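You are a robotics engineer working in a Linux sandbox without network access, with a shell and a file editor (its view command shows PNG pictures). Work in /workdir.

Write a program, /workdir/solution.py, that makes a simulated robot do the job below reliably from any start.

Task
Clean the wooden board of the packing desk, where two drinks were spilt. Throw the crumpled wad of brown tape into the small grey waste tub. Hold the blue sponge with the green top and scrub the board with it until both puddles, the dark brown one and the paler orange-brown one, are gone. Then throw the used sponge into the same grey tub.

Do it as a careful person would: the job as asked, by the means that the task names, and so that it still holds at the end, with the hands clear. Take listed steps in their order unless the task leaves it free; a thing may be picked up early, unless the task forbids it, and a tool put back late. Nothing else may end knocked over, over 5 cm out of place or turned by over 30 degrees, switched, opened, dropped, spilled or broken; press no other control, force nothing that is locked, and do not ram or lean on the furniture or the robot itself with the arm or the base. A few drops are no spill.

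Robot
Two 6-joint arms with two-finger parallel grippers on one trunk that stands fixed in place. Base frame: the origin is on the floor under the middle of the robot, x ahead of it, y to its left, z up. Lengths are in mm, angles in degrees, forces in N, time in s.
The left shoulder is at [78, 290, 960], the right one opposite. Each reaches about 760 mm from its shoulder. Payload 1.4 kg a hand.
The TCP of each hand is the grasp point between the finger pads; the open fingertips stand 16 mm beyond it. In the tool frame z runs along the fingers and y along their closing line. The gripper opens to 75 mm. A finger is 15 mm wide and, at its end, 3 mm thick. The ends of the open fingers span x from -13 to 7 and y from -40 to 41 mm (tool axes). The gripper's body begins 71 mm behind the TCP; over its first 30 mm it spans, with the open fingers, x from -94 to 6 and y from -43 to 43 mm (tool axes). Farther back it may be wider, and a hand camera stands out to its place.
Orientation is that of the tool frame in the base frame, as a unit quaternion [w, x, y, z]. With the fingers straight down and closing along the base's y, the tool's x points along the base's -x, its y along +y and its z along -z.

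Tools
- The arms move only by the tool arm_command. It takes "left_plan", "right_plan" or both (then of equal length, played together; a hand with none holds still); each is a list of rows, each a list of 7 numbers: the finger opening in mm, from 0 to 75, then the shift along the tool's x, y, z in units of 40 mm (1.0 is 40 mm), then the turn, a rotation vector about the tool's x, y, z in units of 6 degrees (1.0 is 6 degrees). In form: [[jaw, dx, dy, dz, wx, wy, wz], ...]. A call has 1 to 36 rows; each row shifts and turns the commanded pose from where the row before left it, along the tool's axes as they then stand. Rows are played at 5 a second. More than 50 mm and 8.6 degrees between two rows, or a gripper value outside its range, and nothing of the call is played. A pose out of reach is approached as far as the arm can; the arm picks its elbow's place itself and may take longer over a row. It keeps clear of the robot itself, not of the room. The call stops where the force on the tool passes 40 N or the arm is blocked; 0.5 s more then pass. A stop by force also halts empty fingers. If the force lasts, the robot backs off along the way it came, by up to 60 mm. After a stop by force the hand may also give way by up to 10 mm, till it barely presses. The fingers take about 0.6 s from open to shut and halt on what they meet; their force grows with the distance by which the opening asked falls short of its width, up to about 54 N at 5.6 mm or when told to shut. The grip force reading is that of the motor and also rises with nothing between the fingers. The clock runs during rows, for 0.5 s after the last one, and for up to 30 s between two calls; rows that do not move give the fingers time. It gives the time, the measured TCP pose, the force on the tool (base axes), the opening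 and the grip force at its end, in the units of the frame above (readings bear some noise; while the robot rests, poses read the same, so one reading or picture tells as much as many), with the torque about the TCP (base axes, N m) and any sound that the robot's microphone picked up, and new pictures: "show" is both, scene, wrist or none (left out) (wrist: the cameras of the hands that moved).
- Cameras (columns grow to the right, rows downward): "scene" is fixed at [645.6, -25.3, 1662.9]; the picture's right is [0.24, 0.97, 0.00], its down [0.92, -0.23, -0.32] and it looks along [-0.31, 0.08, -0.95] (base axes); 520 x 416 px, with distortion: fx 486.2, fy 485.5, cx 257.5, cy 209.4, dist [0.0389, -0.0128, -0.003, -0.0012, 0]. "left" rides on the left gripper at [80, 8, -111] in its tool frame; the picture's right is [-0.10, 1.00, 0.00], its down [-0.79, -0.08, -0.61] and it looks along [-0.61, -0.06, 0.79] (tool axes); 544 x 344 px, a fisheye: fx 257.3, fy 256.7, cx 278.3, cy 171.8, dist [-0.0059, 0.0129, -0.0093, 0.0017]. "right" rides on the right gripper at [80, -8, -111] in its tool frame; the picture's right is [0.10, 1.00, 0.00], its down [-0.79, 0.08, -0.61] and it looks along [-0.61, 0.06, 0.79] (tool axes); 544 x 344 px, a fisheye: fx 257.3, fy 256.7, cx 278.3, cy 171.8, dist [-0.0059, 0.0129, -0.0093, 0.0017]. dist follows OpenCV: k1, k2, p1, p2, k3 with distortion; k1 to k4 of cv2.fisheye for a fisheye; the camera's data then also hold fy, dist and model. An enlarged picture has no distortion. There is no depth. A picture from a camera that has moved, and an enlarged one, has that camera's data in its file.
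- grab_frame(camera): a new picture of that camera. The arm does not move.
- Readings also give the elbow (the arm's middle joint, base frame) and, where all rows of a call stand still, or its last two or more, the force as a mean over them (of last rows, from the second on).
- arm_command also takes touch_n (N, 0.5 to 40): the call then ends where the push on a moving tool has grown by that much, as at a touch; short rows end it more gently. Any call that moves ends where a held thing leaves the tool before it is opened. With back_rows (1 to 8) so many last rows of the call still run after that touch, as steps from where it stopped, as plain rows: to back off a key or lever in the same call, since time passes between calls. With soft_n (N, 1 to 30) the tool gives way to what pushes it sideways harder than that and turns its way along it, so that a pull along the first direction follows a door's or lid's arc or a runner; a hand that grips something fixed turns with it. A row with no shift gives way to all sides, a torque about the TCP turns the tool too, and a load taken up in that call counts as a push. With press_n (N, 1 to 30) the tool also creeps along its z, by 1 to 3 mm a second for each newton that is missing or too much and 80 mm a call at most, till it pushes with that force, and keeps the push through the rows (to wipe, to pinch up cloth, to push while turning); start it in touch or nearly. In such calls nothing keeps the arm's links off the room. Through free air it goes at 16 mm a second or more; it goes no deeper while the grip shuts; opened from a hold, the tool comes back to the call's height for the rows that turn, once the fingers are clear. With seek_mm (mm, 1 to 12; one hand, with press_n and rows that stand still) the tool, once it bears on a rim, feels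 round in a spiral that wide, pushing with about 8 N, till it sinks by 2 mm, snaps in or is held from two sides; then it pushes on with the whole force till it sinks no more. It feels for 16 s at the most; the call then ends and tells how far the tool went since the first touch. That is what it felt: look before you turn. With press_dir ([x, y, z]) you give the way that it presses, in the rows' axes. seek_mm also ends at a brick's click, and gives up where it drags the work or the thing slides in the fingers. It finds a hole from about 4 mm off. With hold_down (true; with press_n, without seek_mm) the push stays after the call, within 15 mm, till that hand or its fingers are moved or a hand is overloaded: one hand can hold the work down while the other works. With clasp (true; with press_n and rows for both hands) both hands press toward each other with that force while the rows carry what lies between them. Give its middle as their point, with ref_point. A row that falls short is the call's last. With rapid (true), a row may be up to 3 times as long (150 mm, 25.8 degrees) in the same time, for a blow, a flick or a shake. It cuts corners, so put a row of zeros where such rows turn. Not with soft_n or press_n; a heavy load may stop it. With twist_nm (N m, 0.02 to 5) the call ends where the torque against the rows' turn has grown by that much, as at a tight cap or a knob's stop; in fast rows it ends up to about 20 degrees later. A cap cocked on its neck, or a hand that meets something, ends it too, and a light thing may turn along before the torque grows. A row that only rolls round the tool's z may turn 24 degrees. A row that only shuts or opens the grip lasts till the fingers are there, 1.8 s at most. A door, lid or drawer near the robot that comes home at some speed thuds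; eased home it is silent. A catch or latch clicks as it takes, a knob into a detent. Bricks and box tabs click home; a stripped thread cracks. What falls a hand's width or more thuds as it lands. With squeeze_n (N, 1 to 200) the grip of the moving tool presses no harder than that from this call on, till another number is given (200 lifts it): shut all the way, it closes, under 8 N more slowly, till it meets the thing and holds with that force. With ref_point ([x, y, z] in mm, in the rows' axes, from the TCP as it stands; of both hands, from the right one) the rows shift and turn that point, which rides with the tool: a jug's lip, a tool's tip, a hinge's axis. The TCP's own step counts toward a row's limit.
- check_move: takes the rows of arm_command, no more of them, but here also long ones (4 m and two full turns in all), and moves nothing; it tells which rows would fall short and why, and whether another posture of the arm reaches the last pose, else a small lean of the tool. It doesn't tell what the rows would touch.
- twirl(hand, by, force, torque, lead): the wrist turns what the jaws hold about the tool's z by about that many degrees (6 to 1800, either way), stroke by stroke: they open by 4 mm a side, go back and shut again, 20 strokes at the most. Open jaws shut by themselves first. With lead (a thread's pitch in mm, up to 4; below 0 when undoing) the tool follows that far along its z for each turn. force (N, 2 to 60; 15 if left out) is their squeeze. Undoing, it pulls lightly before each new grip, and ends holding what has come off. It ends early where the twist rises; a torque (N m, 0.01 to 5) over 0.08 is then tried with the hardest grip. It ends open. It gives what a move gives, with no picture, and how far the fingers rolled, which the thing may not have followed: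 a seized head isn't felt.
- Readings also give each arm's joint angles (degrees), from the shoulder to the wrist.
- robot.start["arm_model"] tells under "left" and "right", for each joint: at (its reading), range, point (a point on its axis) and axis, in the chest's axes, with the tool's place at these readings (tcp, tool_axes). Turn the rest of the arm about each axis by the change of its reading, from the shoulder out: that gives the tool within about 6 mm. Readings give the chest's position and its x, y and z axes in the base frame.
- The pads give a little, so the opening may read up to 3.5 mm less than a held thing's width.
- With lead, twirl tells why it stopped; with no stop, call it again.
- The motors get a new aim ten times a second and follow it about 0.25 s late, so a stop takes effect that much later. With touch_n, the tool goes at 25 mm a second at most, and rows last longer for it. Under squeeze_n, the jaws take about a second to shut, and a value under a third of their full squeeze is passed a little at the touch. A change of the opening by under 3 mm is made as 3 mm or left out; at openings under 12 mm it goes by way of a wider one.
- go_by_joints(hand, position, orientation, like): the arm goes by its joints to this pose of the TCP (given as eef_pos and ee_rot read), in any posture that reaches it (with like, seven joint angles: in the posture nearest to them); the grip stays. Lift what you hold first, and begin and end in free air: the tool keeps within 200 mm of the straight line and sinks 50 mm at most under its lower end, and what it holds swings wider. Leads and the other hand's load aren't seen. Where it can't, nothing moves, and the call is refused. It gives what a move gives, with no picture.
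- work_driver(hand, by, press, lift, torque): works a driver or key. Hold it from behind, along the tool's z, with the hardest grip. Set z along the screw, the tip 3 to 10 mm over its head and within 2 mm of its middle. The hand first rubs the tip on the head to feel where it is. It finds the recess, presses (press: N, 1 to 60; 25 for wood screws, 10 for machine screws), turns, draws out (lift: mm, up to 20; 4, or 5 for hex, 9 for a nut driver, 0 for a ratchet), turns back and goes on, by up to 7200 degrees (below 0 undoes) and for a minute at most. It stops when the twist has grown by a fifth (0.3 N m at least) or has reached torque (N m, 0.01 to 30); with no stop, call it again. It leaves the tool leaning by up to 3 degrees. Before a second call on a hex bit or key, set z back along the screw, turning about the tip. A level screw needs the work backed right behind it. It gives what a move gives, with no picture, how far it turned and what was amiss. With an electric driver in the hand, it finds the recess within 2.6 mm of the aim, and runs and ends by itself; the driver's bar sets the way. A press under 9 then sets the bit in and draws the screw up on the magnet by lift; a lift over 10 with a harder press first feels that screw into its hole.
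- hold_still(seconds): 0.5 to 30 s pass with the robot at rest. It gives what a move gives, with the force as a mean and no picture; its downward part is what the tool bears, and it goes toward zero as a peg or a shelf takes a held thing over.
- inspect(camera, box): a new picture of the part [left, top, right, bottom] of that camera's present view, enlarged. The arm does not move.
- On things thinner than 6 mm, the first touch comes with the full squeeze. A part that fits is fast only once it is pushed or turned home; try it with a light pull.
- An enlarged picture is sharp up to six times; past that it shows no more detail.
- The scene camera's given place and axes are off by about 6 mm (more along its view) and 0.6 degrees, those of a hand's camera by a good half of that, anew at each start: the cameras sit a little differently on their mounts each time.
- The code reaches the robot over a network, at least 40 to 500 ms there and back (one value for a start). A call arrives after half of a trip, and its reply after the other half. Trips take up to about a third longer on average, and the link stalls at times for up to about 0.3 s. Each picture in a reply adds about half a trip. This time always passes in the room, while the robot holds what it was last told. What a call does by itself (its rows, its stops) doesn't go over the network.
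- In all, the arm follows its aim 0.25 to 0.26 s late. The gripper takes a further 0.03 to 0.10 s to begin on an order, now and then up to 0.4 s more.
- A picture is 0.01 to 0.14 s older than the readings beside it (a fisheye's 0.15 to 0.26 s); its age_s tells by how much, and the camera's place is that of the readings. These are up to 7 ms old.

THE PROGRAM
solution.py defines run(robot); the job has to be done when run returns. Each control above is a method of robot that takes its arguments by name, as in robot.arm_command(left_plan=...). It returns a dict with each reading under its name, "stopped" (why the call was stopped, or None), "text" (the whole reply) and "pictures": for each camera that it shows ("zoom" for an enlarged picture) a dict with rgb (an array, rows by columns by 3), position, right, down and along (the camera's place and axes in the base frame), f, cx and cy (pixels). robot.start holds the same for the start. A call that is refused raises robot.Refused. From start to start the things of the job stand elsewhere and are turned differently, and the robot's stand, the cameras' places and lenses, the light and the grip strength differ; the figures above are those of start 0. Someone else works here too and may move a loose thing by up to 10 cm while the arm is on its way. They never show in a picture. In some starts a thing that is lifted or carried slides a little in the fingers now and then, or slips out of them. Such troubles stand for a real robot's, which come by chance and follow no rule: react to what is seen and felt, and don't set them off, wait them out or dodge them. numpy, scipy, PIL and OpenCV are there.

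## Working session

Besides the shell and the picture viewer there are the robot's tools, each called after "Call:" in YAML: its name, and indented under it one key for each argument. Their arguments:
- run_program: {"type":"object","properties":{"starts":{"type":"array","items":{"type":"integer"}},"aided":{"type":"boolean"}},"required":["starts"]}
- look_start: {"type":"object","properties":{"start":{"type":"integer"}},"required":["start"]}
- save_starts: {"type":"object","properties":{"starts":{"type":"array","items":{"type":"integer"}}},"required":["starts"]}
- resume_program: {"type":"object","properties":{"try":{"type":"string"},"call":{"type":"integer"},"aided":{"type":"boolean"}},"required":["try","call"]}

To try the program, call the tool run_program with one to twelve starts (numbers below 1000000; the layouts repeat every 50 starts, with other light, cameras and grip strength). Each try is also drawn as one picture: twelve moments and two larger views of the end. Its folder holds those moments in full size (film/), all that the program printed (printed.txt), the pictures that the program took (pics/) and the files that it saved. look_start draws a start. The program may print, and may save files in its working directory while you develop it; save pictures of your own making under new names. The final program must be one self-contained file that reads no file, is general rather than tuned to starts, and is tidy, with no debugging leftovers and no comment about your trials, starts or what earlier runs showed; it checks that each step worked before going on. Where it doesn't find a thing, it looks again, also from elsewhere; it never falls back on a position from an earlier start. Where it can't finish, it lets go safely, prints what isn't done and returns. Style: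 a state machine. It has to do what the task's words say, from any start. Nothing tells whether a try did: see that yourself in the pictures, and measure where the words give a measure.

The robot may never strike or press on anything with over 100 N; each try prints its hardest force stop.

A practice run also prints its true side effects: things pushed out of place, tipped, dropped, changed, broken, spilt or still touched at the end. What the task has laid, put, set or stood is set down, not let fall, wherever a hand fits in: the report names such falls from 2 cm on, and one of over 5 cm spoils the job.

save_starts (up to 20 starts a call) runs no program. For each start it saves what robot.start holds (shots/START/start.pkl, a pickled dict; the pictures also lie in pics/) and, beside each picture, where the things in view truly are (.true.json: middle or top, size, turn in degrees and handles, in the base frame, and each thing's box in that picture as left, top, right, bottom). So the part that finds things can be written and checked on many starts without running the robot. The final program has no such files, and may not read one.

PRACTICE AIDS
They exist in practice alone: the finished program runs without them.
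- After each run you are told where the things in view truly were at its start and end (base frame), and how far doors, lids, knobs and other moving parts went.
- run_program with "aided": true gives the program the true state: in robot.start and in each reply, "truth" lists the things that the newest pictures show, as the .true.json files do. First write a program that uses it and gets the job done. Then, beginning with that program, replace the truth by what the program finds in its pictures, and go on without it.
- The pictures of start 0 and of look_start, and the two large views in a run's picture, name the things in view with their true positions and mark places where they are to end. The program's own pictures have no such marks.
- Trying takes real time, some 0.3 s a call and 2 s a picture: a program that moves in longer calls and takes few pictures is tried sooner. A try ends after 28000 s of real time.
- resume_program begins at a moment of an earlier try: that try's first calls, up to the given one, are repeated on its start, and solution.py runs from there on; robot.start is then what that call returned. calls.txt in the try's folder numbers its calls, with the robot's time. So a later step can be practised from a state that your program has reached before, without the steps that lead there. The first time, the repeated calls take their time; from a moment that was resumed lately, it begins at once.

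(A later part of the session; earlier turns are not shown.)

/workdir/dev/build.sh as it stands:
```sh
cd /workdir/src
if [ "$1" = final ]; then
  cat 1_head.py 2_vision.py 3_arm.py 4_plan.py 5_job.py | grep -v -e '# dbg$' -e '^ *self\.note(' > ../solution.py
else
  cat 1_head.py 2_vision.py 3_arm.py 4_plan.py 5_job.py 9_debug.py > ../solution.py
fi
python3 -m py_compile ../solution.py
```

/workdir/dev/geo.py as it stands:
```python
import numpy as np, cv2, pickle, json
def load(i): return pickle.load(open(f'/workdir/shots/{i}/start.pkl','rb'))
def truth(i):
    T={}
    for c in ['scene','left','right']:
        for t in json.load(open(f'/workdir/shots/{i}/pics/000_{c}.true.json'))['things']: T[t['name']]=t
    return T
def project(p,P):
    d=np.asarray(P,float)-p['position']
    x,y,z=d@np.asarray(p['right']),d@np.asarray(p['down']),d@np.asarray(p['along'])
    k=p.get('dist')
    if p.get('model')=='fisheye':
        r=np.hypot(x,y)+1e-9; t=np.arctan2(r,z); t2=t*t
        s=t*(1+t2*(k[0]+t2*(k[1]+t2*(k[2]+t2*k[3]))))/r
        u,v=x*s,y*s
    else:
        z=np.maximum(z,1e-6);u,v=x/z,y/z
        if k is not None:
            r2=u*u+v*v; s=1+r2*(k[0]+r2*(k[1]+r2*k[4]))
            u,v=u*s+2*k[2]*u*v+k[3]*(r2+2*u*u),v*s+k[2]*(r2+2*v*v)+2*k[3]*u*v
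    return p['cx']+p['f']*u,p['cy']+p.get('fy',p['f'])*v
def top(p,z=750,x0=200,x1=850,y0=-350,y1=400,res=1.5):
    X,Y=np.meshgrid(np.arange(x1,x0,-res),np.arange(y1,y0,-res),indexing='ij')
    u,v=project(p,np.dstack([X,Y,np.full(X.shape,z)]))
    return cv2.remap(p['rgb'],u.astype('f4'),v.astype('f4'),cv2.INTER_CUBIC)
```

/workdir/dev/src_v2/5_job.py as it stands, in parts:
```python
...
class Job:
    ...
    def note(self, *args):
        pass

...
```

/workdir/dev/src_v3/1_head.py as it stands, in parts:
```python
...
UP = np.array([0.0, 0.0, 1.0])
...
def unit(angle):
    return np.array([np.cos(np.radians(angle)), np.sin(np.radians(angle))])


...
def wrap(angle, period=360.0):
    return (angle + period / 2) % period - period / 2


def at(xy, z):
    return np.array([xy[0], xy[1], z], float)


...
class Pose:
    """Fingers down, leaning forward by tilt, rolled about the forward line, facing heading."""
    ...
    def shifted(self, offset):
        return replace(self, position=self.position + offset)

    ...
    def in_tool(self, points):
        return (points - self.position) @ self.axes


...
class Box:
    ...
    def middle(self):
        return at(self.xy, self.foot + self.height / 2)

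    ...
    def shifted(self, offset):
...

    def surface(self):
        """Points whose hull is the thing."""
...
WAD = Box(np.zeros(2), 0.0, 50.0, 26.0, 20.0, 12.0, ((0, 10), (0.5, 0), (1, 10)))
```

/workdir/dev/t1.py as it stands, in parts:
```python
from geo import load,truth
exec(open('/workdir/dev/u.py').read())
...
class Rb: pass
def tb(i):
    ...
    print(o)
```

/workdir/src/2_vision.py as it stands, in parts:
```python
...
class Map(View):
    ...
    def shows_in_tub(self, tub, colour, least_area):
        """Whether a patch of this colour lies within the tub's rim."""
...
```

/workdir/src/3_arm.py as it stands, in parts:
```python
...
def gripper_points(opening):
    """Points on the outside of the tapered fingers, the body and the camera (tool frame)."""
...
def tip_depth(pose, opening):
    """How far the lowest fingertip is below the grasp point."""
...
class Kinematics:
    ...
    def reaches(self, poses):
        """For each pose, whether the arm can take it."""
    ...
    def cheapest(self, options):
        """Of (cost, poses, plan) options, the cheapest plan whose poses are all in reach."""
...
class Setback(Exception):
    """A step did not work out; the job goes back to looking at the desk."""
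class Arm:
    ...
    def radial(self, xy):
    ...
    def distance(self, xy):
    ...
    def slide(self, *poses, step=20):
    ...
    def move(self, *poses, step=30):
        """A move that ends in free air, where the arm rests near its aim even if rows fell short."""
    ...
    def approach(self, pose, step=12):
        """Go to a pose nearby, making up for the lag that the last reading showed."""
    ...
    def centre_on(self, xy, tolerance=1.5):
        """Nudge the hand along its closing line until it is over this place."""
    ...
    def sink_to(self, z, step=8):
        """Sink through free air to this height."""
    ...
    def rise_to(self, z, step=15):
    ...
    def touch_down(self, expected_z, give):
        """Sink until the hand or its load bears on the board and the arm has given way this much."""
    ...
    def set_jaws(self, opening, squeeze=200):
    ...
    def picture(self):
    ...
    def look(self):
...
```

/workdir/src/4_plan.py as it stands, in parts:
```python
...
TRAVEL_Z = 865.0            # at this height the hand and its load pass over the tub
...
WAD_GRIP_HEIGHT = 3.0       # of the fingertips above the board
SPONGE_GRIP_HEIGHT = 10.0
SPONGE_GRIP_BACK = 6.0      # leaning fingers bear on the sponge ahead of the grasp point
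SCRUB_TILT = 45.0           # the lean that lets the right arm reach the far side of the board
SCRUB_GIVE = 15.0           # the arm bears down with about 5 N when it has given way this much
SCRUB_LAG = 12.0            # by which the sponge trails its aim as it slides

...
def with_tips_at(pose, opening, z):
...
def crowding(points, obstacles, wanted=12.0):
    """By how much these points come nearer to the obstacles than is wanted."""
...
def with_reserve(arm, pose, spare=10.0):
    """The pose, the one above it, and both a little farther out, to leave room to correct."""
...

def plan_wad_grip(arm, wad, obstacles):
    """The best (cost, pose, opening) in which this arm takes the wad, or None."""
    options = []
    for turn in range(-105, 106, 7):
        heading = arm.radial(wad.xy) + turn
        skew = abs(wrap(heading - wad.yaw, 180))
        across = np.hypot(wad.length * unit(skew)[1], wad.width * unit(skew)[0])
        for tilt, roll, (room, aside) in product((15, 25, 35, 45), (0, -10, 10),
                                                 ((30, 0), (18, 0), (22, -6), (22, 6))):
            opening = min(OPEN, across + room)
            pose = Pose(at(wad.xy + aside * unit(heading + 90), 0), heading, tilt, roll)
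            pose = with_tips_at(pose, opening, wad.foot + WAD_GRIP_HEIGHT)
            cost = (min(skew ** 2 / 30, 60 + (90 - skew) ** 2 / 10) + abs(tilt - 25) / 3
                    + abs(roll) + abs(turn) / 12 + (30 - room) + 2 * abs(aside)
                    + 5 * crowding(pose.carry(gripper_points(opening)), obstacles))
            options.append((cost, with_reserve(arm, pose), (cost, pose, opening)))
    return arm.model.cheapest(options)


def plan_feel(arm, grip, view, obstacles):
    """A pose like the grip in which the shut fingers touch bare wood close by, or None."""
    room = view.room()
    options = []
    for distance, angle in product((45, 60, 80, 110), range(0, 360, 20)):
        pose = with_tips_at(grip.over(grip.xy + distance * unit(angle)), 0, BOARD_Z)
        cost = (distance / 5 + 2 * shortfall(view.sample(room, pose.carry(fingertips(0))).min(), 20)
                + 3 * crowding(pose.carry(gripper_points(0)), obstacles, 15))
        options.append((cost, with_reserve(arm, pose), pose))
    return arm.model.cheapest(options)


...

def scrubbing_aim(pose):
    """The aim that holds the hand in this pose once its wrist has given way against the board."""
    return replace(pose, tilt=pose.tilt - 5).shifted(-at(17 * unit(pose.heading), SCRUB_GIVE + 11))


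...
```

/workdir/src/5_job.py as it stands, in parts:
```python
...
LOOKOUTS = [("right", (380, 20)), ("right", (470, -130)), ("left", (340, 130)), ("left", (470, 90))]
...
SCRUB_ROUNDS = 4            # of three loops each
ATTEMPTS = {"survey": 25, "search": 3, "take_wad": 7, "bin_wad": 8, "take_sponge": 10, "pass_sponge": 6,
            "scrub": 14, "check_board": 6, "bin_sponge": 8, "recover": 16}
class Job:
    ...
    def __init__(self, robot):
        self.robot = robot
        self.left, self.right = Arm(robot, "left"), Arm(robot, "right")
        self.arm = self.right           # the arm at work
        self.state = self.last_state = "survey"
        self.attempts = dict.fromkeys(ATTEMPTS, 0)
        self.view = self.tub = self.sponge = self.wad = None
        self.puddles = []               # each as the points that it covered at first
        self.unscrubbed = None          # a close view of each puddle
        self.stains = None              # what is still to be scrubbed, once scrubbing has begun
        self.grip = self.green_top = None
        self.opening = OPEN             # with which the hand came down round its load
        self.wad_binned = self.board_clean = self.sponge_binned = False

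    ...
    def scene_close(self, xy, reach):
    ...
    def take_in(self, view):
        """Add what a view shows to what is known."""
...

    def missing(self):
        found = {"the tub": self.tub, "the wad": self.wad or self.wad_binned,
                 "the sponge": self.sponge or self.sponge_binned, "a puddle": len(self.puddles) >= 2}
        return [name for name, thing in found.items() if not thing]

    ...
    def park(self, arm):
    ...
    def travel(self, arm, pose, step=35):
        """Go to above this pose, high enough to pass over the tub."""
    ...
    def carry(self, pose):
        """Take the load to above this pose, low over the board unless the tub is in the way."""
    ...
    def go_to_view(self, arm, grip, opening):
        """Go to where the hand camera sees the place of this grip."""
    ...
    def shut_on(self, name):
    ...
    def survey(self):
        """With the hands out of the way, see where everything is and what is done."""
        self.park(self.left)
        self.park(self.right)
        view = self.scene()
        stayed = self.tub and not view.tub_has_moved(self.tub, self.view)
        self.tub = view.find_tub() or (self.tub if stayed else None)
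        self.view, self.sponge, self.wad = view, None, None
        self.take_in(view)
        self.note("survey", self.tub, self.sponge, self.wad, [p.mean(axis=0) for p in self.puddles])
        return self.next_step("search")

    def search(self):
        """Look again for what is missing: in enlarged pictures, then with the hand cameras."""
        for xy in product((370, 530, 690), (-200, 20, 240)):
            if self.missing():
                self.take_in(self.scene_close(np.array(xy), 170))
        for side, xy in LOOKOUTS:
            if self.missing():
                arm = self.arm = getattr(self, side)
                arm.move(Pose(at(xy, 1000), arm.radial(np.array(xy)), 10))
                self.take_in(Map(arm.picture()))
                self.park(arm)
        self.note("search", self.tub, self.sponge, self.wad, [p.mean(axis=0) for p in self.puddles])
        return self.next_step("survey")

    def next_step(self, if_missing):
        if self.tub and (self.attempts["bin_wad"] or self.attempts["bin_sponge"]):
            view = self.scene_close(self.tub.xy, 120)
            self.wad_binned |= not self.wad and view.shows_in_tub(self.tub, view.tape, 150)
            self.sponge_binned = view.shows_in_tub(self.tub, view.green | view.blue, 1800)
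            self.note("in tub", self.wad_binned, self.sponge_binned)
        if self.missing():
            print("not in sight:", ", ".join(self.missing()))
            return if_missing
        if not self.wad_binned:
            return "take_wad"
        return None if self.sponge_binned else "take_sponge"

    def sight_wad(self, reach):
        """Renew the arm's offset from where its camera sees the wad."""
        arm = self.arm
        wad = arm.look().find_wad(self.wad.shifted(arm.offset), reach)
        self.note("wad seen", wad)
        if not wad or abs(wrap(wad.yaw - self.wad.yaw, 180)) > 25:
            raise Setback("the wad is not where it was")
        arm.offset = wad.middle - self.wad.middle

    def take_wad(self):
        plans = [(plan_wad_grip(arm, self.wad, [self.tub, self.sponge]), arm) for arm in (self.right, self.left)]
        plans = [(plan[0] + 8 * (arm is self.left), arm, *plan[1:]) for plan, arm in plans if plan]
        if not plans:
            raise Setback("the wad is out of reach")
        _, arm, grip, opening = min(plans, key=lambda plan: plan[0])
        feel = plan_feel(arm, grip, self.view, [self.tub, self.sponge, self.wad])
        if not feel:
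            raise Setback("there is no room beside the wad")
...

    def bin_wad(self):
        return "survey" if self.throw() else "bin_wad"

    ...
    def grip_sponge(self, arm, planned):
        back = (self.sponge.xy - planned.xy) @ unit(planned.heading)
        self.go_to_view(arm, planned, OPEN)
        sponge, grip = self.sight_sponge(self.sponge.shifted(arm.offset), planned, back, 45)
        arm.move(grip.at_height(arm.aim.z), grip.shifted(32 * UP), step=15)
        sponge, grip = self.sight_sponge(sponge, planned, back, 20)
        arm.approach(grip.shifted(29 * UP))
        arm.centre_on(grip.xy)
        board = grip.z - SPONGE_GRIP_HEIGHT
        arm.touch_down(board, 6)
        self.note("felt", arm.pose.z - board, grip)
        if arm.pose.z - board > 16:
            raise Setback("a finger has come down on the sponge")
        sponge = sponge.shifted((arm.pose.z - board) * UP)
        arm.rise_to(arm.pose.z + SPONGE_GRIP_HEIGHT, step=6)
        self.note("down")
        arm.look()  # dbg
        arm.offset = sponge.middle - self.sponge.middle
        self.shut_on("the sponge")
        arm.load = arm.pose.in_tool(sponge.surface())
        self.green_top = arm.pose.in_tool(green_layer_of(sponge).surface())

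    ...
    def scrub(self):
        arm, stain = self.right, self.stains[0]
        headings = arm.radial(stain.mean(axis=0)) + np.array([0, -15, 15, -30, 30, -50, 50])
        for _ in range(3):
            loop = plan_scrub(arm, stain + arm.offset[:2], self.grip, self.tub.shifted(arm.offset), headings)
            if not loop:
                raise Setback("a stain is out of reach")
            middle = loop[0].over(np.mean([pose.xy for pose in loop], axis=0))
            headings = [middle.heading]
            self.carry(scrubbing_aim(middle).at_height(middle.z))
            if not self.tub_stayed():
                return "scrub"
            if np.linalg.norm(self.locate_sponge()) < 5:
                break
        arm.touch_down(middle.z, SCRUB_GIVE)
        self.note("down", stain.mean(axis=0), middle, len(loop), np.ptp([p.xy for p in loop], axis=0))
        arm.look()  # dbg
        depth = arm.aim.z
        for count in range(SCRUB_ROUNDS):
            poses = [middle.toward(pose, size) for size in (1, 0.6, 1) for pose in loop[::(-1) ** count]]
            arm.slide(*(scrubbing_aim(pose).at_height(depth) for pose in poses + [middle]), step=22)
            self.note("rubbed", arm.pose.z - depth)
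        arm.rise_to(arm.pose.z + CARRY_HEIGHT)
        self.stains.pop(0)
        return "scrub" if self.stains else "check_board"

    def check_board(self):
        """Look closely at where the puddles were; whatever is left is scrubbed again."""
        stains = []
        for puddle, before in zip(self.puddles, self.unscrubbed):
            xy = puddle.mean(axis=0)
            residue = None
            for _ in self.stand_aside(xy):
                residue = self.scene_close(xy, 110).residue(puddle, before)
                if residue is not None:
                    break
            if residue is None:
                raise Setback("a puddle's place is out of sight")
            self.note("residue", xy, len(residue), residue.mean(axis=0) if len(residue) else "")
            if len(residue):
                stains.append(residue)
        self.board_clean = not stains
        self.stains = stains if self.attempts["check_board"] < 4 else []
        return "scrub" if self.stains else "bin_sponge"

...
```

Call:
resume_program:
  try: "runs/022_start22"
  call: 54
  aided: true

```text
start 22: the program ran to its end; ended at 113 s after 21 calls; force stops 0; side effects: sponge is still touched; picture: runs/025_start22/film.png
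truly, at the start (base frame, mm): tape wad middle [490.0, 10.0, 760.0], turned 165.0 degrees; desk waste tub middle [587.0, 35.0, 780.0], turned 45.0 degrees; sponge middle [451.0, 194.0, 766.0]; near dust flap of the y-series carton middle [313.0, 419.0, 867.0], turned to 142.0 degrees (shut 0.0, open 150.0); y-series carton tuck flap middle [436.0, 452.0, 957.0], turned to 18.0 degrees (shut 4.0, open 90.0); y-series carton lid middle [437.0, 451.0, 904.0], turned to 100.0 degrees (shut 0.0, open 175.0); lot k pouch middle [493.0, 385.0, 772.0]; lot k pouch middle [492.0, 384.0, 763.0]; lot k pouch middle [490.0, 382.0, 754.0]; protective film middle [597.0, 278.0, 756.0], its own corners [[516.0, 239.0, 756.0], [568.0, 194.0, 756.0], [672.0, 313.0, 756.0], [620.0, 358.0, 756.0]], 100% lying open; filmed phone screen middle [594.0, 276.0, 754.0], turned -41.0 degrees; tuck-top y-series carton middle [396.0, 495.0, 801.0], turned -47.0 degrees; bare phone screen middle [655.0, 210.0, 754.0], turned -48.0 degrees; silicone work mat middle [668.0, 216.0, 751.0], turned -44.0 degrees
truly, at the end (base frame, mm): tape wad middle [568.0, 36.0, 764.0], turned -171.0 degrees; desk waste tub middle [593.0, 27.0, 780.0], turned 49.0 degrees; sponge middle [459.0, 198.0, 766.0]; near dust flap of the y-series carton middle [313.0, 419.0, 867.0], turned to 142.0 degrees (shut 0.0, open 150.0); y-series carton tuck flap middle [436.0, 452.0, 957.0], turned to 18.0 degrees (shut 4.0, open 90.0); filmed phone screen middle [594.0, 276.0, 754.0], turned -41.0 degrees; protective film middle [597.0, 278.0, 756.0], its own corners [[516.0, 239.0, 756.0], [568.0, 194.0, 756.0], [672.0, 313.0, 756.0], [620.0, 358.0, 756.0]], 100% lying open; lot k pouch middle [490.0, 382.0, 754.0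]; lot k pouch middle [492.0, 384.0, 763.0]; lot k pouch middle [493.0, 385.0, 772.0]; y-series carton lid middle [437.0, 451.0, 904.0], turned to 100.0 degrees (shut 0.0, open 175.0); bare phone screen middle [655.0, 210.0, 754.0], turned -48.0 degrees; silicone work mat middle [668.0, 216.0, 751.0], turned -44.0 degrees; tuck-top y-series carton middle [396.0, 495.0, 801.0], turned -47.0 degrees; lot h pouch middle [735.0, 144.0, 756.0]; far dust flap of the y-series carton middle [478.0, 573.0, 867.0], turned to 142.0 degrees (shut 0.0, open 150.0)
truly, parts that move: near dust flap of the y-series carton turns from 0 (shut) to 150 (open) degrees: 142 at the start, 142 to 142 on the way, 142 at the end; y-series carton tuck flap turns from 4 (shut) to 90 (open) degrees: 18 at the start, 18 to 18 on the way, 18 at the end; y-series carton lid turns from 0 (shut) to 175 (open) degrees: 100 at the start, 100 to 100 on the way, 100 at the end; far dust flap of the y-series carton turns from 0 (shut) to 150 (open) degrees: 142 at the start, 142 to 142 on the way, 142 at the end
 [0.11, 0.0, -0.01] w 74.8 
sink aim [431.6 205.7 812.7] d [-0.4 -2.3 -0.4] da [-0.1 -0.7 -0.6] z 812.3 F [1.5, 1.7, 0.7] [-0.01, 0.05, 0.04] w 74.8 
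sink aim [431.6 205.7 799.6] d [-0.5 -2.   6.6] da [-0.2 -0.4 -0.2] z 806.2 F [2.0, 2.7, 0.2] [-0.08, 0.08, 0.02] w 74.8 
sink aim [431.6 205.7 792.6] d [ 0.1 -2.   8.9] da [-0.2 -0.1 -0.1] z 801.5 F [0.5, 2.6, 0.9] [-0.05, 0.03, 0.04] w 74.8 
sink aim [431.6 205.7 790.3] d [-0.5 -2.3  7.9] da [-0.1 -0.2 -0.3] z 798.2 F [-1.0, -0.5, 2.2] [0.03, 0.08, 0.02] w 74.8 
look aim [431.6 205.7 790.3] d [-0.4 -2.4  7.9] da [-0.1 -0.2 -0.3] z 798.2 F [-0.9, -0.6, 0.9] [-0.01, 0.08, 0.02] w 74.8 
shut aim [431.6 205.7 790.3] d [ 2.6 -0.7  9.6] da [-0.   0.7 -0.3] z 799.9 F [-1.4, -1.0, 2.8] [-0.05, 0.07, 0.0] w 28.1 
up aim [431.6 205.7 830.3] d [ -2.   -8.  -12.8] da [-0.3 -1.7 -1.5] z 817.5 F [5.3, 8.1, -2.7] [-0.04, 0.06, 0.05] w 25.4 
dn aim [431.6 205.7 800.3] d [ 1.1 -2.3 10.3] da [-0.3  0.2 -0.4] z 810.6 F [-2.7, -4.3, 1.9] [-0.02, 0.04, 0.01] w 25.4 
down aim [431.6 205.7 796.3] d [ 1.2 -2.1  8.6] da [-0.2  0.1 -0.5] z 804.9 F [-0.5, -0.6, 1.3] [-0.04, 0.07, 0.01] w 25.6 
down aim [431.6 205.7 792.3] d [ 1.4 -1.5 11.3] da [-0.3  0.4 -0.2] z 803.6 F [-1.3, 0.0, 1.8] [-0.03, 0.04, 0.05] w 25.6 
down aim [431.6 205.7 788.3] d [ 2.3 -1.4 14.6] da [-0.3  0.5 -0.2] z 802.9 F [-1.8, -0.5, 3.3] [-0.07, 0.06, -0.01] w 25.6 
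down aim [431.6 205.7 784.3] d [ 2.5 -0.8 17.6] da [-0.4  0.7 -0.1] z 801.9 F [-0.8, -1.9, 5.1] [-0.12, 0.12, 0.02] w 25.6 
down aim [431.6 205.7 780.3] d [ 3.1 -0.1 21. ] da [-0.3  0.9 -0.1] z 801.3 F [-1.9, -2.2, 4.4] [-0.08, 0.05, 0.02] w 25.6 
down aim [431.6 205.7 776.3] d [ 3.5  0.5 23.8] da [-0.4  1.2  0. ] z 800.1 F [1.9, 2.7, 5.6] [-0.1, 0.09, 0.01] w 25.6 
down aim [431.6 205.7 772.3] d [ 4.   1.3 26.9] da [-0.4  1.5  0.2] z 799.2 F [-0.4, 3.4, 4.8] [-0.16, 0.18, 0.04] w 25.6 
down aim [431.6 205.7 768.3] d [ 4.5  1.7 29.4] da [-0.5  1.6  0.2] z 797.7 F [-3.1, -3.0, 6.5] [-0.13, 0.12, 0.05] w 25.8 
down aim [431.6 205.7 764.3] d [ 5.4  2.8 33. ] da [-0.4  2.   0.4] z 797.3 F [-1.9, -1.9, 6.1] [-0.13, 0.07, 0.02] w 25.8 
down aim [431.6 205.7 760.3] d [ 6.1  3.3 35.7] da [-0.5  2.3  0.3] z 796.0 F [-3.5, -4.8, 8.9] [-0.16, 0.11, 0.0] w 25.8 
down aim [431.6 205.7 756.3] d [ 6.   4.3 38.8] da [-0.5  2.6  0.4] z 795.1 F [-2.4, -2.1, 9.8] [-0.24, 0.13, 0.03] w 25.8 
down aim [431.6 205.7 752.3] d [ 7.5  4.8 41.6] da [-0.7  2.9  0.6] z 793.9 F [-5.7, -8.2, 8.6] [-0.15, 0.15, -0.02] w 25.8 
782.2
```

```bash
cd /workdir; cut -c1-150 runs/025_start22/printed.txt; python3 - <<'E'
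from PIL import Image
import glob
fs=sorted(glob.glob('runs/025_start22/pics/*right.png'))[-6:]
print(fs)
W=Image.new('RGB',(3*520,2*400))
for k,f in enumerate(fs):
    im=Image.open(f).crop((150,40,410,240)).resize((520,400),Image.LANCZOS).point(lambda v:int(255*(v/255)**0.6))
    W.paste(im,((k%3)*520,(k//3)*400))
W.save('view/a.png')
E
```

```text
up aim [431.6 205.7 827.2] d [ -2.   -5.6 -13.5] da [-0.2 -1.7 -1.1] z 813.7 F [3.9, 6.4, -3.0] [0.11, 0.0, -0.01] w 74.8 
sink aim [431.6 205.7 812.7] d [-0.4 -2.3 -0.4] da [-0.1 -0.7 -0.6] z 812.3 F [1.5, 1.7, 0.7] [-0.01, 0.05, 0.04] w 74.8 
sink aim [431.6 205.7 799.6] d [-0.5 -2.   6.6] da [-0.2 -0.4 -0.2] z 806.2 F [2.0, 2.7, 0.2] [-0.08, 0.08, 0.02] w 74.8 
sink aim [431.6 205.7 792.6] d [ 0.1 -2.   8.9] da [-0.2 -0.1 -0.1] z 801.5 F [0.5, 2.6, 0.9] [-0.05, 0.03, 0.04] w 74.8 
sink aim [431.6 205.7 790.3] d [-0.5 -2.3  7.9] da [-0.1 -0.2 -0.3] z 798.2 F [-1.0, -0.5, 2.2] [0.03, 0.08, 0.02] w 74.8 
look aim [431.6 205.7 790.3] d [-0.4 -2.4  7.9] da [-0.1 -0.2 -0.3] z 798.2 F [-0.9, -0.6, 0.9] [-0.01, 0.08, 0.02] w 74.8 
shut aim [431.6 205.7 790.3] d [ 2.6 -0.7  9.6] da [-0.   0.7 -0.3] z 799.9 F [-1.4, -1.0, 2.8] [-0.05, 0.07, 0.0] w 28.1 
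up aim [431.6 205.7 830.3] d [ -2.   -8.  -12.8] da [-0.3 -1.7 -1.5] z 817.5 F [5.3, 8.1, -2.7] [-0.04, 0.06, 0.05] w 25.4 
dn aim [431.6 205.7 800.3] d [ 1.1 -2.3 10.3] da [-0.3  0.2 -0.4] z 810.6 F [-2.7, -4.3, 1.9] [-0.02, 0.04, 0.01] w 25.4 
down aim [431.6 205.7 796.3] d [ 1.2 -2.1  8.6] da [-0.2  0.1 -0.5] z 804.9 F [-0.5, -0.6, 1.3] [-0.04, 0.07, 0.01] w 25.6 
down aim [431.6 205.7 792.3] d [ 1.4 -1.5 11.3] da [-0.3  0.4 -0.2] z 803.6 F [-1.3, 0.0, 1.8] [-0.03, 0.04, 0.05] w 25.6 
down aim [431.6 205.7 788.3] d [ 2.3 -1.4 14.6] da [-0.3  0.5 -0.2] z 802.9 F [-1.8, -0.5, 3.3] [-0.07, 0.06, -0.01] w 25.6 
down aim [431.6 205.7 784.3] d [ 2.5 -0.8 17.6] da [-0.4  0.7 -0.1] z 801.9 F [-0.8, -1.9, 5.1] [-0.12, 0.12, 0.02] w 25.6 
down aim [431.6 205.7 780.3] d [ 3.1 -0.1 21. ] da [-0.3  0.9 -0.1] z 801.3 F [-1.9, -2.2, 4.4] [-0.08, 0.05, 0.02] w 25.6 
down aim [431.6 205.7 776.3] d [ 3.5  0.5 23.8] da [-0.4  1.2  0. ] z 800.1 F [1.9, 2.7, 5.6] [-0.1, 0.09, 0.01] w 25.6 
down aim [431.6 205.7 772.3] d [ 4.   1.3 26.9] da [-0.4  1.5  0.2] z 799.2 F [-0.4, 3.4, 4.8] [-0.16, 0.18, 0.04] w 25.6 
down aim [431.6 205.7 768.3] d [ 4.5  1.7 29.4] da [-0.5  1.6  0.2] z 797.7 F [-3.1, -3.0, 6.5] [-0.13, 0.12, 0.05] w 25.8 
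down aim [431.6 205.7 764.3] d [ 5.4  2.8 33. ] da [-0.4  2.   0.4] z 797.3 F [-1.9, -1.9, 6.1] [-0.13, 0.07, 0.02] w 25.8 
down aim [431.6 205.7 760.3] d [ 6.1  3.3 35.7] da [-0.5  2.3  0.3] z 796.0 F [-3.5, -4.8, 8.9] [-0.16, 0.11, 0.0] w 25.8 
down aim [431.6 205.7 756.3] d [ 6.   4.3 38.8] da [-0.5  2.6  0.4] z 795.1 F [-2.4, -2.1, 9.8] [-0.24, 0.13, 0.03] w 25.8 
down aim [431.6 205.7 752.3] d [ 7.5  4.8 41.6] da [-0.7  2.9  0.6] z 793.9 F [-5.7, -8.2, 8.6] [-0.15, 0.15, -0.02] w 25.8 
782.2
['runs/025_start22/pics/077_right.png', 'runs/025_start22/pics/078_right.png', 'runs/025_start22/pics/080_right.png', 'runs/025_start22/pics/086_right.png', 'runs/025_start22/pics/090_right.png', 'runs/025_start22/pics/095_right.png']
```

View /workdir/view/a.png

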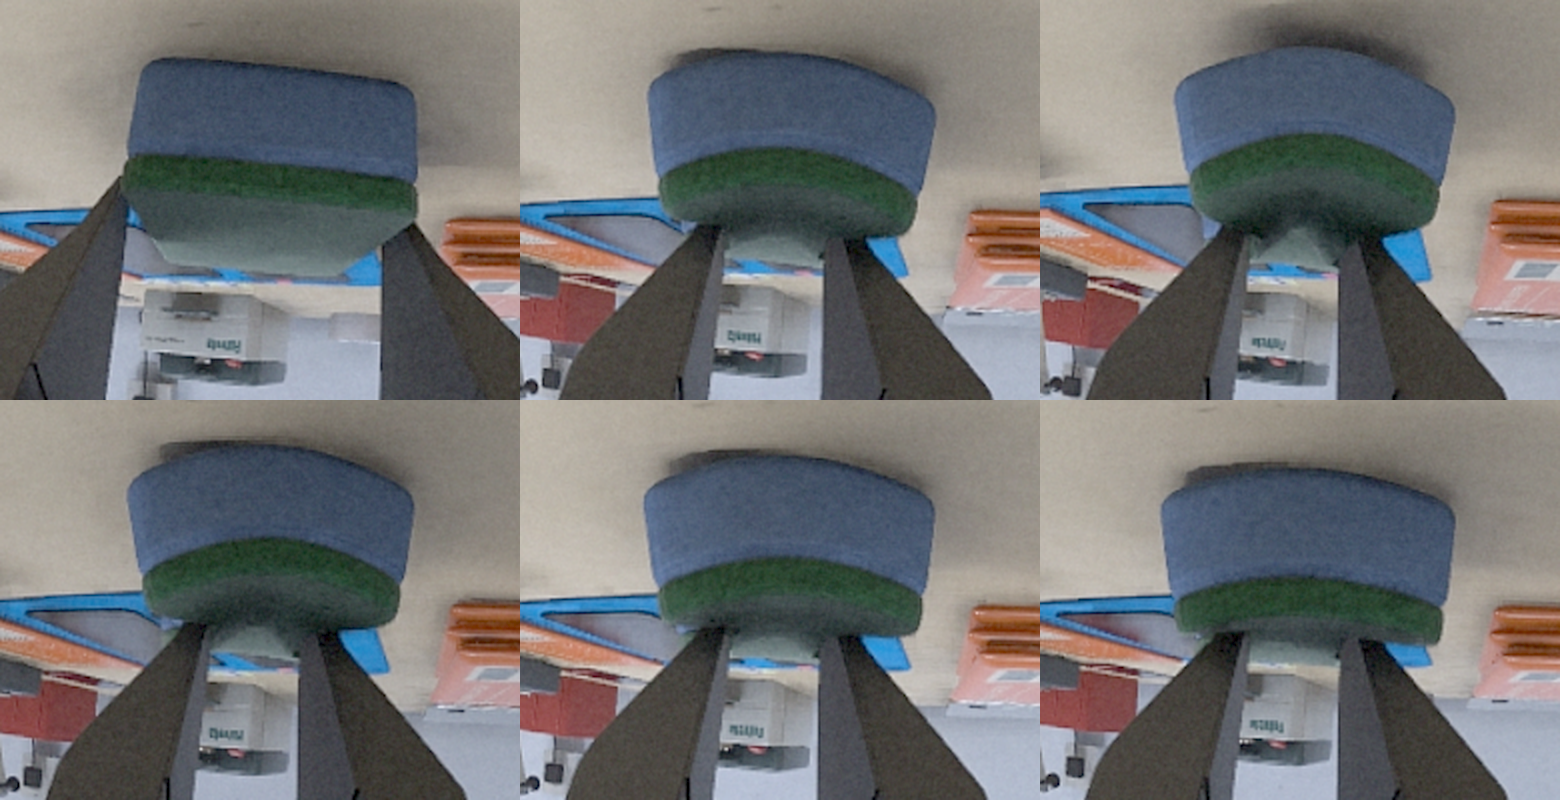

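```bash
cd /workdir; cp -r src dev/src_v4; python3 - <<'E'
import re
def sub(f,a,b,n=1):
    s=open(f).read(); assert s.count(a)>=1,(f,a); 
    if n==1: assert s.count(a)==1,(f,a,s.count(a))
    open(f,'w').write(s.replace(a,b))
P='src/4_plan.py';J='src/5_job.py'
s=open(P).read()
a=s.index('def plan_wad_grip'); b=s.index('def plan_feel')
s=s[:a]+'''def width_across(wad, heading):
    along, across = unit(heading - wad.yaw)
    return float(np.hypot(wad.length * across, wad.width * along))


def plan_wad_grip(arm, wad, obstacles, shunned):
    """The best (cost, pose, opening) in which this arm takes the wad, or None.

    Headings near the shunned ones cost more.
    """
    options = []
    for turn, (room, aside) in product(range(-105, 106, 7), ((30, 0), (18, 0), (22, -6), (22, 6))):
        heading = arm.radial(wad.xy) + turn
        skew = abs(wrap(heading - wad.yaw, 180))
        opening = min(OPEN, width_across(wad, heading) + room)
        hand = gripper_points(opening)
        base_cost = (min(skew ** 2 / 30, 60 + (90 - skew) ** 2 / 10) + abs(turn) / 12 + (30 - room)
                     + 2 * abs(aside) + 20 * sum(abs(wrap(heading - other)) < 30 for other in shunned))
        for tilt, roll, back in product((15, 25, 35, 45), (0, -10, 10), (3, 11)):
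            xy = wad.xy + aside * unit(heading + 90) - back * unit(heading)
            pose = with_tips_at(Pose(at(xy, 0), heading, tilt, roll), opening, wad.foot + WAD_GRIP_HEIGHT)
            sight = np.linspace(at(wad.xy, wad.top), pose.carry(CAMERA_ON_TOOL) + 35 * UP, 12)
            cost = (base_cost + abs(tilt - 25) / 3 + abs(roll) + (back - 3) * (55 - tilt) / 12
                    + 5 * crowding(pose.carry(hand), obstacles) + 20 * crowding(sight, obstacles, 2))
            options.append((cost, with_reserve(arm, pose), (cost, pose, opening)))
    return arm.model.cheapest(options)


'''+s[b:]
open(P,'w').write(s)
sub(P,'SPONGE_GRIP_HEIGHT = 10.0','SPONGE_GRIP_HEIGHT = 12.0')
sub(P,'''SCRUB_GIVE = 15.0           # the arm bears down with about 5 N when it has given way this much
''','')
sub(P,'''def scrubbing_aim(pose):
    """The aim that holds the hand in this pose once its wrist has given way against the board."""
    return replace(pose, tilt=pose.tilt - 5).shifted(-at(17 * unit(pose.heading), SCRUB_GIVE + 11))
''','''def scrubbing_give(arm, xy):
    """How far the arm, which is softer farther out, gives way when it bears down with about 5 N."""
    return float(np.clip(15 * (arm.distance(xy) / 570) ** 2, 8, 18))


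def scrubbing_aim(pose):
    """The aim that holds the hand in this pose once the arm has given way against the board."""
    return replace(pose, tilt=pose.tilt - 5).shifted(-at(17 * unit(pose.heading), 26))
''')
sub(J,'arm.touch_down(middle.z, SCRUB_GIVE)','arm.touch_down(middle.z, scrubbing_give(arm, middle.xy))')
sub(J,'''        arm.rise_to(arm.pose.z + SPONGE_GRIP_HEIGHT, step=6)
''','''        arm.rise_to(sponge.foot + tip_depth(grip, OPEN) + 2 * SPONGE_GRIP_HEIGHT, step=6)
        arm.sink_to(sponge.foot + tip_depth(grip, OPEN) + SPONGE_GRIP_HEIGHT)
''')
sub(J,'''        sponge = sponge.shifted((arm.pose.z - board) * UP)
        arm.rise_to(sponge.foot + tip_depth(grip, OPEN) + 2 * SPONGE_GRIP_HEIGHT, step=6)
        arm.sink_to(sponge.foot + tip_depth(grip, OPEN) + SPONGE_GRIP_HEIGHT)
''','''        sponge = sponge.shifted((arm.pose.z - board) * UP)
        height = arm.pose.z + SPONGE_GRIP_HEIGHT
        arm.rise_to(height + 11, step=6)        # the arm sinks to a height more exactly than it rises
        arm.sink_to(height)
''')
s=open(J).read()
a=s.index('    def take_wad(self):'); b=s.index('    def bin_wad(self):')
s=s[:a]+'''    def feel_board(self, grip):
        """Touch the board beside this grip with shut fingers, to learn at what height it reads."""
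        arm = self.arm
        feel = plan_feel(arm, grip, self.view, self.obstacles() + [self.wad])
        if not feel:
            raise Setback("there is no room beside the wad")
        arm.opening = 0
        self.travel(arm, feel.shifted(arm.offset))
        arm.move(feel.shifted(arm.offset + 30 * UP), step=15)
        arm.touch_down(feel.z + arm.offset[2], 6)
        self.note("felt", arm.pose.z - feel.z)
        if abs(arm.pose.z - feel.z) > 25:
            raise Setback("the fingers do not find the board beside the wad")
        arm.offset = at(arm.offset, arm.pose.z - feel.z)
        arm.rise_to(TRAVEL_Z)
        arm.opening = self.opening

    def choose_wad_grip(self):
        """The arm, pose and opening for the wad; ways already tried at this place are shunned."""
        plans = []
        for arm in (self.right, self.left):
            shunned = [grip.heading for other, grip in self.wad_grips
                       if other is arm and np.linalg.norm(grip.xy - self.wad.xy) < 25]
            plan = plan_wad_grip(arm, self.wad, self.obstacles(), shunned)
            if plan:
                plans.append((plan[0] + 8 * (arm is self.left), arm, *plan[1:]))
        if not plans:
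            raise Setback("the wad is out of reach")
        _, arm, grip, opening = min(plans, key=lambda plan: plan[0])
        self.wad_grips.append((arm, grip))
        return arm, grip, opening

    def take_wad(self):
        arm, grip, opening = self.choose_wad_grip()
        self.note("wad plan", grip, opening)
        self.go_to_view(arm, grip, opening)
        self.sight_wad(45)
        self.feel_board(grip)
        self.travel(arm, grip.shifted(arm.offset))
        for height in (62, 35):
            arm.approach(grip.shifted(arm.offset + height * UP))
            self.sight_wad(25)
        grip, wad = grip.shifted(arm.offset), self.wad.shifted(arm.offset)
        arm.approach(grip.shifted(25 * UP))
        arm.centre_on(grip.xy)
        arm.sink_to(grip.z)
        self.note("down", grip)
        arm.set_jaws(width_across(wad, grip.heading) + 9)
        arm.slide(arm.aim.shifted(-11 * UP), step=6)    # the fingertips must get under the wad's bulge
        self.note("pressed")
        arm.look()  # dbg
        self.shut_on("the wad")
        forward = unit(grip.heading)
        crosswise = arm.width > (WAD.length + WAD.width) / 2
        held = replace(wad, xy=arm.pose.xy + forward * ((wad.xy - arm.pose.xy) @ forward),
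                       yaw=grip.heading + 90 * crosswise)
        arm.load = arm.pose.in_tool(held.surface())
        self.green_top = None
        return "bin_wad"

'''+s[b:]
a=s.index('    def search(self):'); b=s.index('    def sight_wad(self')
s=s[:a]+'''    def search(self):
        """Look again for what is missing: in enlarged pictures, then with the hand cameras."""
        for xy in product((370, 530, 690), (-200, 20, 240)):
            if self.missing():
                self.take_in(self.scene_close(np.array(xy), 170))
        for side, xy in LOOKOUTS:
            if self.missing():
                arm = self.arm = getattr(self, side)
                arm.move(Pose(at(xy, 1000), arm.radial(np.array(xy)), 22))
                self.take_in(Map(arm.picture()))
                self.park(arm)
        self.look_in_tub()
        self.note("search", self.tub, self.sponge, self.wad, [p.mean(axis=0) for p in self.puddles])
        if self.missing():
            print("not in sight:", ", ".join(self.missing()))
        return self.next_step()

    def next_step(self):
        """The first step that is still to do and can be done with what is in sight."""
        if self.tub and self.wad and not self.wad_binned:
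            return "take_wad"
        if self.tub and self.sponge and self.puddles and not self.sponge_binned:
            may_begin = not self.missing() or self.attempts["search"] > 1
            return "take_sponge" if may_begin else "survey"
        return "survey" if self.missing() else None

'''+s[b:]
s=s.replace('''        self.take_in(view)
        self.note("survey", self.tub, self.sponge, self.wad, [p.mean(axis=0) for p in self.puddles])
        return self.next_step("search")
''','''        self.take_in(view)
        self.look_in_tub()
        self.note("survey", self.tub, self.sponge, self.wad, [p.mean(axis=0) for p in self.puddles])
        return "search" if self.missing() else self.next_step()
''')
s=s.replace('''    def missing(self):
''','''    def look_in_tub(self):
        if self.tub and (self.attempts["bin_wad"] or self.attempts["take_sponge"]):
            view = self.scene_close(self.tub.xy, 120)
            self.wad_binned |= not self.wad and view.shows_in_tub(self.tub, view.tape, 150)
            self.sponge_binned = view.shows_in_tub(self.tub, view.green | view.blue, 1800)
            self.note("in tub", self.wad_binned, self.sponge_binned)

    def obstacles(self):
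        return [box for box in (self.tub, self.sponge) if box]

    def missing(self):
''')
s=s.replace('''        self.grip = self.green_top = None
''','''        self.wad_grips = []             # (arm, pose) of each try to take the wad
        self.grip = self.green_top = None
''')
s=s.replace('"search": 3','"search": 7')
s=s.replace('self.board_clean = not stains','self.board_clean = not stains and len(self.puddles) >= 2')
open(J,'w').write(s)
E
cat dev/t3.py
```

```text
from t1 import *
for i in (map(int,sys.argv[1:]) if len(sys.argv)>1 else range(40)):
    t0=time.time()
    r=Rb();r.start=load(i);A={s:Arm(r,s) for s in ('left','right')}
    wad,tub,sp=tb(i); v=Map(r.start['pictures']['scene'])
    o=f'{i} '
    gs=[(plan_wad_grip(A[s],wad,[tub,sp]),s) for s in A]
    g,s=min(((g,s) for g,s in gs if g),key=lambda x:x[0][0]+8*(x[1]=='left'))
    o+=f'{s[0]}:{g[0]:.0f} sk{wrap(g[1].heading-wad.yaw,180):.0f} {g[1].angles[1:]} o{g[2]:.0f} a{np.linalg.norm(g[1].xy-wad.xy):.0f} c{tub.distance(g[1].carry(gripper_points(g[2]))).min():.0f} '
    A[s].load=g[1].in_tool(wad.surface()); d=plan_drop(A[s],tub,g[1].tilt); op=replace(tub,length=122,width=92)
    o+=f'wm{-op.outline_distance(d.carry(A[s].load)).max():.0f} | ' if d else 'NOWDROP '
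    arm=A['right']
    g=arm.model.cheapest([(c,with_reserve(arm,p),(c,p)) for c,p in sponge_grips(arm,sp,[tub],[45]) if c<40])
    if g: o+=f'direct {g[0]:.0f} turn {g[1].heading-arm.radial(sp.xy):.0f}'
    else:
        h=plan_handover(A['left'],arm,v,sp,tub)
        o+=f'hand {h[0].angles} cr{crowding(h[0].carry(gripper_points(75)),[tub]):.0f} -> {h[1].xy} {h[1].heading:.0f}' if h else 'NO HANDOVER'
    grip=sponge_grip(sp,sp.yaw,45);arm.load=grip.in_tool(sp.surface())
    d=plan_drop(arm,tub,45)
    o+=f' | r{arm.distance(tub.xy):.0f} rel{wrap(tub.yaw-arm.radial(tub.xy),180):.0f} {d.angles-[arm.radial(tub.xy),0,0]} m{-op.outline_distance(d.carry(arm.load)).max():.0f} res{int(arm.model.reaches(with_reserve(arm,d,20)).all())}' if d else ' nodrop'
    print(o,f'{time.time()-t0:.0f}s')
```

```bash
cd /workdir/dev; sed -i 's/plan_wad_grip(A\[s\],wad,\[tub,sp\])/plan_wad_grip(A[s],wad,[tub,sp],[])/' t3.py; cat > t10.py <<'E'
from t1 import *
for i in map(int,sys.argv[1:]):
    r=Rb();r.start=load(i);A={s:Arm(r,s) for s in ('left','right')}
    wad,tub,sp=tb(i)
    if i==21: print([A[s].model.reaches([Pose(at(xy,1000),A[s].radial(np.array(xy)),22)]) for s,xy in LOOKOUTS])
    for k in range(4):
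        a=tub.yaw+90*k; d=(tub.length if k%2==0 else tub.width)/2+8
        w=replace(wad,xy=tub.xy+d*unit(a),yaw=a+90)
        t0=time.time()
        gs=[(plan_wad_grip(A[s],w,[tub,sp],[]),s) for s in A]
        g,s=min(((g,s) for g,s in gs if g),key=lambda x:x[0][0]+8*(x[1]=='left'))
        print(i,f'side {wrap(a):.0f} {s[0]}:{g[0]:.0f} sk{wrap(g[1].heading-w.yaw,180):.0f} {g[1].angles} o{g[2]:.0f} a{np.linalg.norm(g[1].xy-w.xy):.0f} c{tub.distance(g[1].carry(gripper_points(g[2]))).min():.0f} {sp.distance(g[1].carry(gripper_points(g[2]))).min():.0f} {time.time()-t0:.0f}s')
E
(seq 0 39 | xargs -P4 -n10 python3 t3.py | sort -n | cut -d'|' -f1 | paste - - ); echo 21 0 5 9 | xargs -P4 -n1 python3 t10.py
```

```text
0 r:36 sk-0 [25. 10.] o48 a7 c13 wm31 	1 r:2 sk4 [25.  0.] o56 a3 c34 wm22 
2 r:6 sk1 [25.  0.] o56 a3 c23 wm33 	3 r:6 sk4 [25.  0.] o56 a3 c54 wm33 
4 r:1 sk-1 [25.  0.] o56 a3 c62 wm25 	5 r:5 sk2 [25.  0.] o56 a3 c16 wm29 
6 r:2 sk-1 [25.  0.] o56 a3 c66 wm25 	7 r:1 sk-1 [25.  0.] o56 a3 c44 wm32 
8 r:3 sk-0 [35.  0.] o56 a3 c28 wm23 	9 r:0 sk-2 [25.  0.] o56 a3 c23 wm32 
10 r:0 sk-1 [25.  0.] o56 a3 c22 wm22 	11 r:10 sk-5 [35.  0.] o56 a3 c16 wm32 
12 r:3 sk2 [25.  0.] o56 a3 c78 wm24 	13 r:1 sk3 [25.  0.] o56 a3 c42 wm32 
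14 r:3 sk-4 [25.  0.] o56 a3 c63 wm23 	15 r:6 sk-1 [25.  0.] o56 a3 c35 wm32 
16 r:1 sk2 [25.  0.] o56 a3 c27 wm22 	17 r:11 sk7 [35.  0.] o57 a3 c14 wm23 
18 r:6 sk1 [25.  0.] o56 a3 c34 wm21 	19 r:4 sk-1 [25.  0.] o56 a3 c81 wm24 
20 r:1 sk-0 [25.  0.] o56 a3 c38 wm24 	21 r:61 sk-1 [ 45. -10.] o48 a13 c9 wm32 
22 r:25 sk16 [45.  0.] o58 a11 c13 wm22 	23 r:4 sk2 [25.  0.] o56 a3 c54 wm32 
24 l:8 sk1 [45.  0.] o56 a3 c21 wm22 	25 r:11 sk11 [45.  0.] o57 a3 c12 wm22 
26 r:1 sk4 [25.  0.] o56 a3 c28 wm22 	27 r:5 sk-1 [25.  0.] o56 a3 c59 wm22 
28 r:2 sk-4 [25.  0.] o56 a3 c43 wm30 	29 r:5 sk-1 [25.  0.] o56 a3 c41 wm28 
30 r:6 sk-1 [25.  0.] o56 a3 c36 wm22 	31 r:22 sk-3 [ 45. -10.] o56 a3 c15 wm22 
32 r:2 sk-1 [25.  0.] o56 a3 c27 wm30 	33 r:1 sk-2 [25.  0.] o56 a3 c34 wm28 
34 r:2 sk-1 [25.  0.] o56 a3 c44 wm22 	35 r:6 sk9 [35.  0.] o57 a3 c14 wm22 
36 r:14 sk-7 [45.  0.] o57 a3 c53 wm22 	37 r:26 sk-13 [45.  0.] o58 a11 c12 wm32 
38 r:2 sk1 [25.  0.] o56 a3 c43 wm22 	39 r:13 sk-4 [45.  0.] o56 a3 c14 wm21 
[array([ True]), array([ True]), array([ True]), array([ True])]
21 side -135 r:139 sk89 [44. 45.  0.] o75 a11 c-1 117 3s
21 side -45 r:182 sk9 [54. 35. 10.] o49 a7 c-17 175 5s
21 side 45 l:180 sk-7 [-52.  25. -10.] o48 a7 c-17 57 7s
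21 side 135 l:153 sk-89 [-44.  35.   0.] o75 a11 c-3 15 5s
5 side 45 l:195 sk-9 [-54.  45.   0.] o49 a7 c-21 72 9s
5 side 135 l:149 sk-90 [-45.  35.   0.] o75 a11 c-2 15 4s
5 side -135 r:148 sk-88 [47. 45.  0.] o75 a11 c-3 161 5s
5 side -45 r:190 sk13 [58. 45. 10.] o50 a13 c-15 223 7s
0 side 40 l:187 sk-12 [-62.  45. -10.] o49 a13 c-15 71 9s
0 side 130 l:160 sk-86 [-46.  45.   0.] o75 a11 c-5 16 4s
0 side -140 r:150 sk-87 [43. 45.  0.] o75 a11 c-3 195 5s
0 side -50 r:185 sk6 [46. 35. 10.] o48 a7 c-18 246 7s
9 side 38 l:346 sk4 [-48.  45.  10.] o44 a11 c-28 -9 11s
9 side 128 l:155 sk-89 [-51.  35.   0.] o75 a11 c-3 11 5s
9 side -142 r:144 sk88 [36. 45.  0.] o75 a11 c-2 85 5s
9 side -52 r:219 sk8 [ 46.  45. -10.] o49 a13 c-22 113 6s
```

```bash
cd /workdir; sh dev/build.sh
```

```text
(no output)
```

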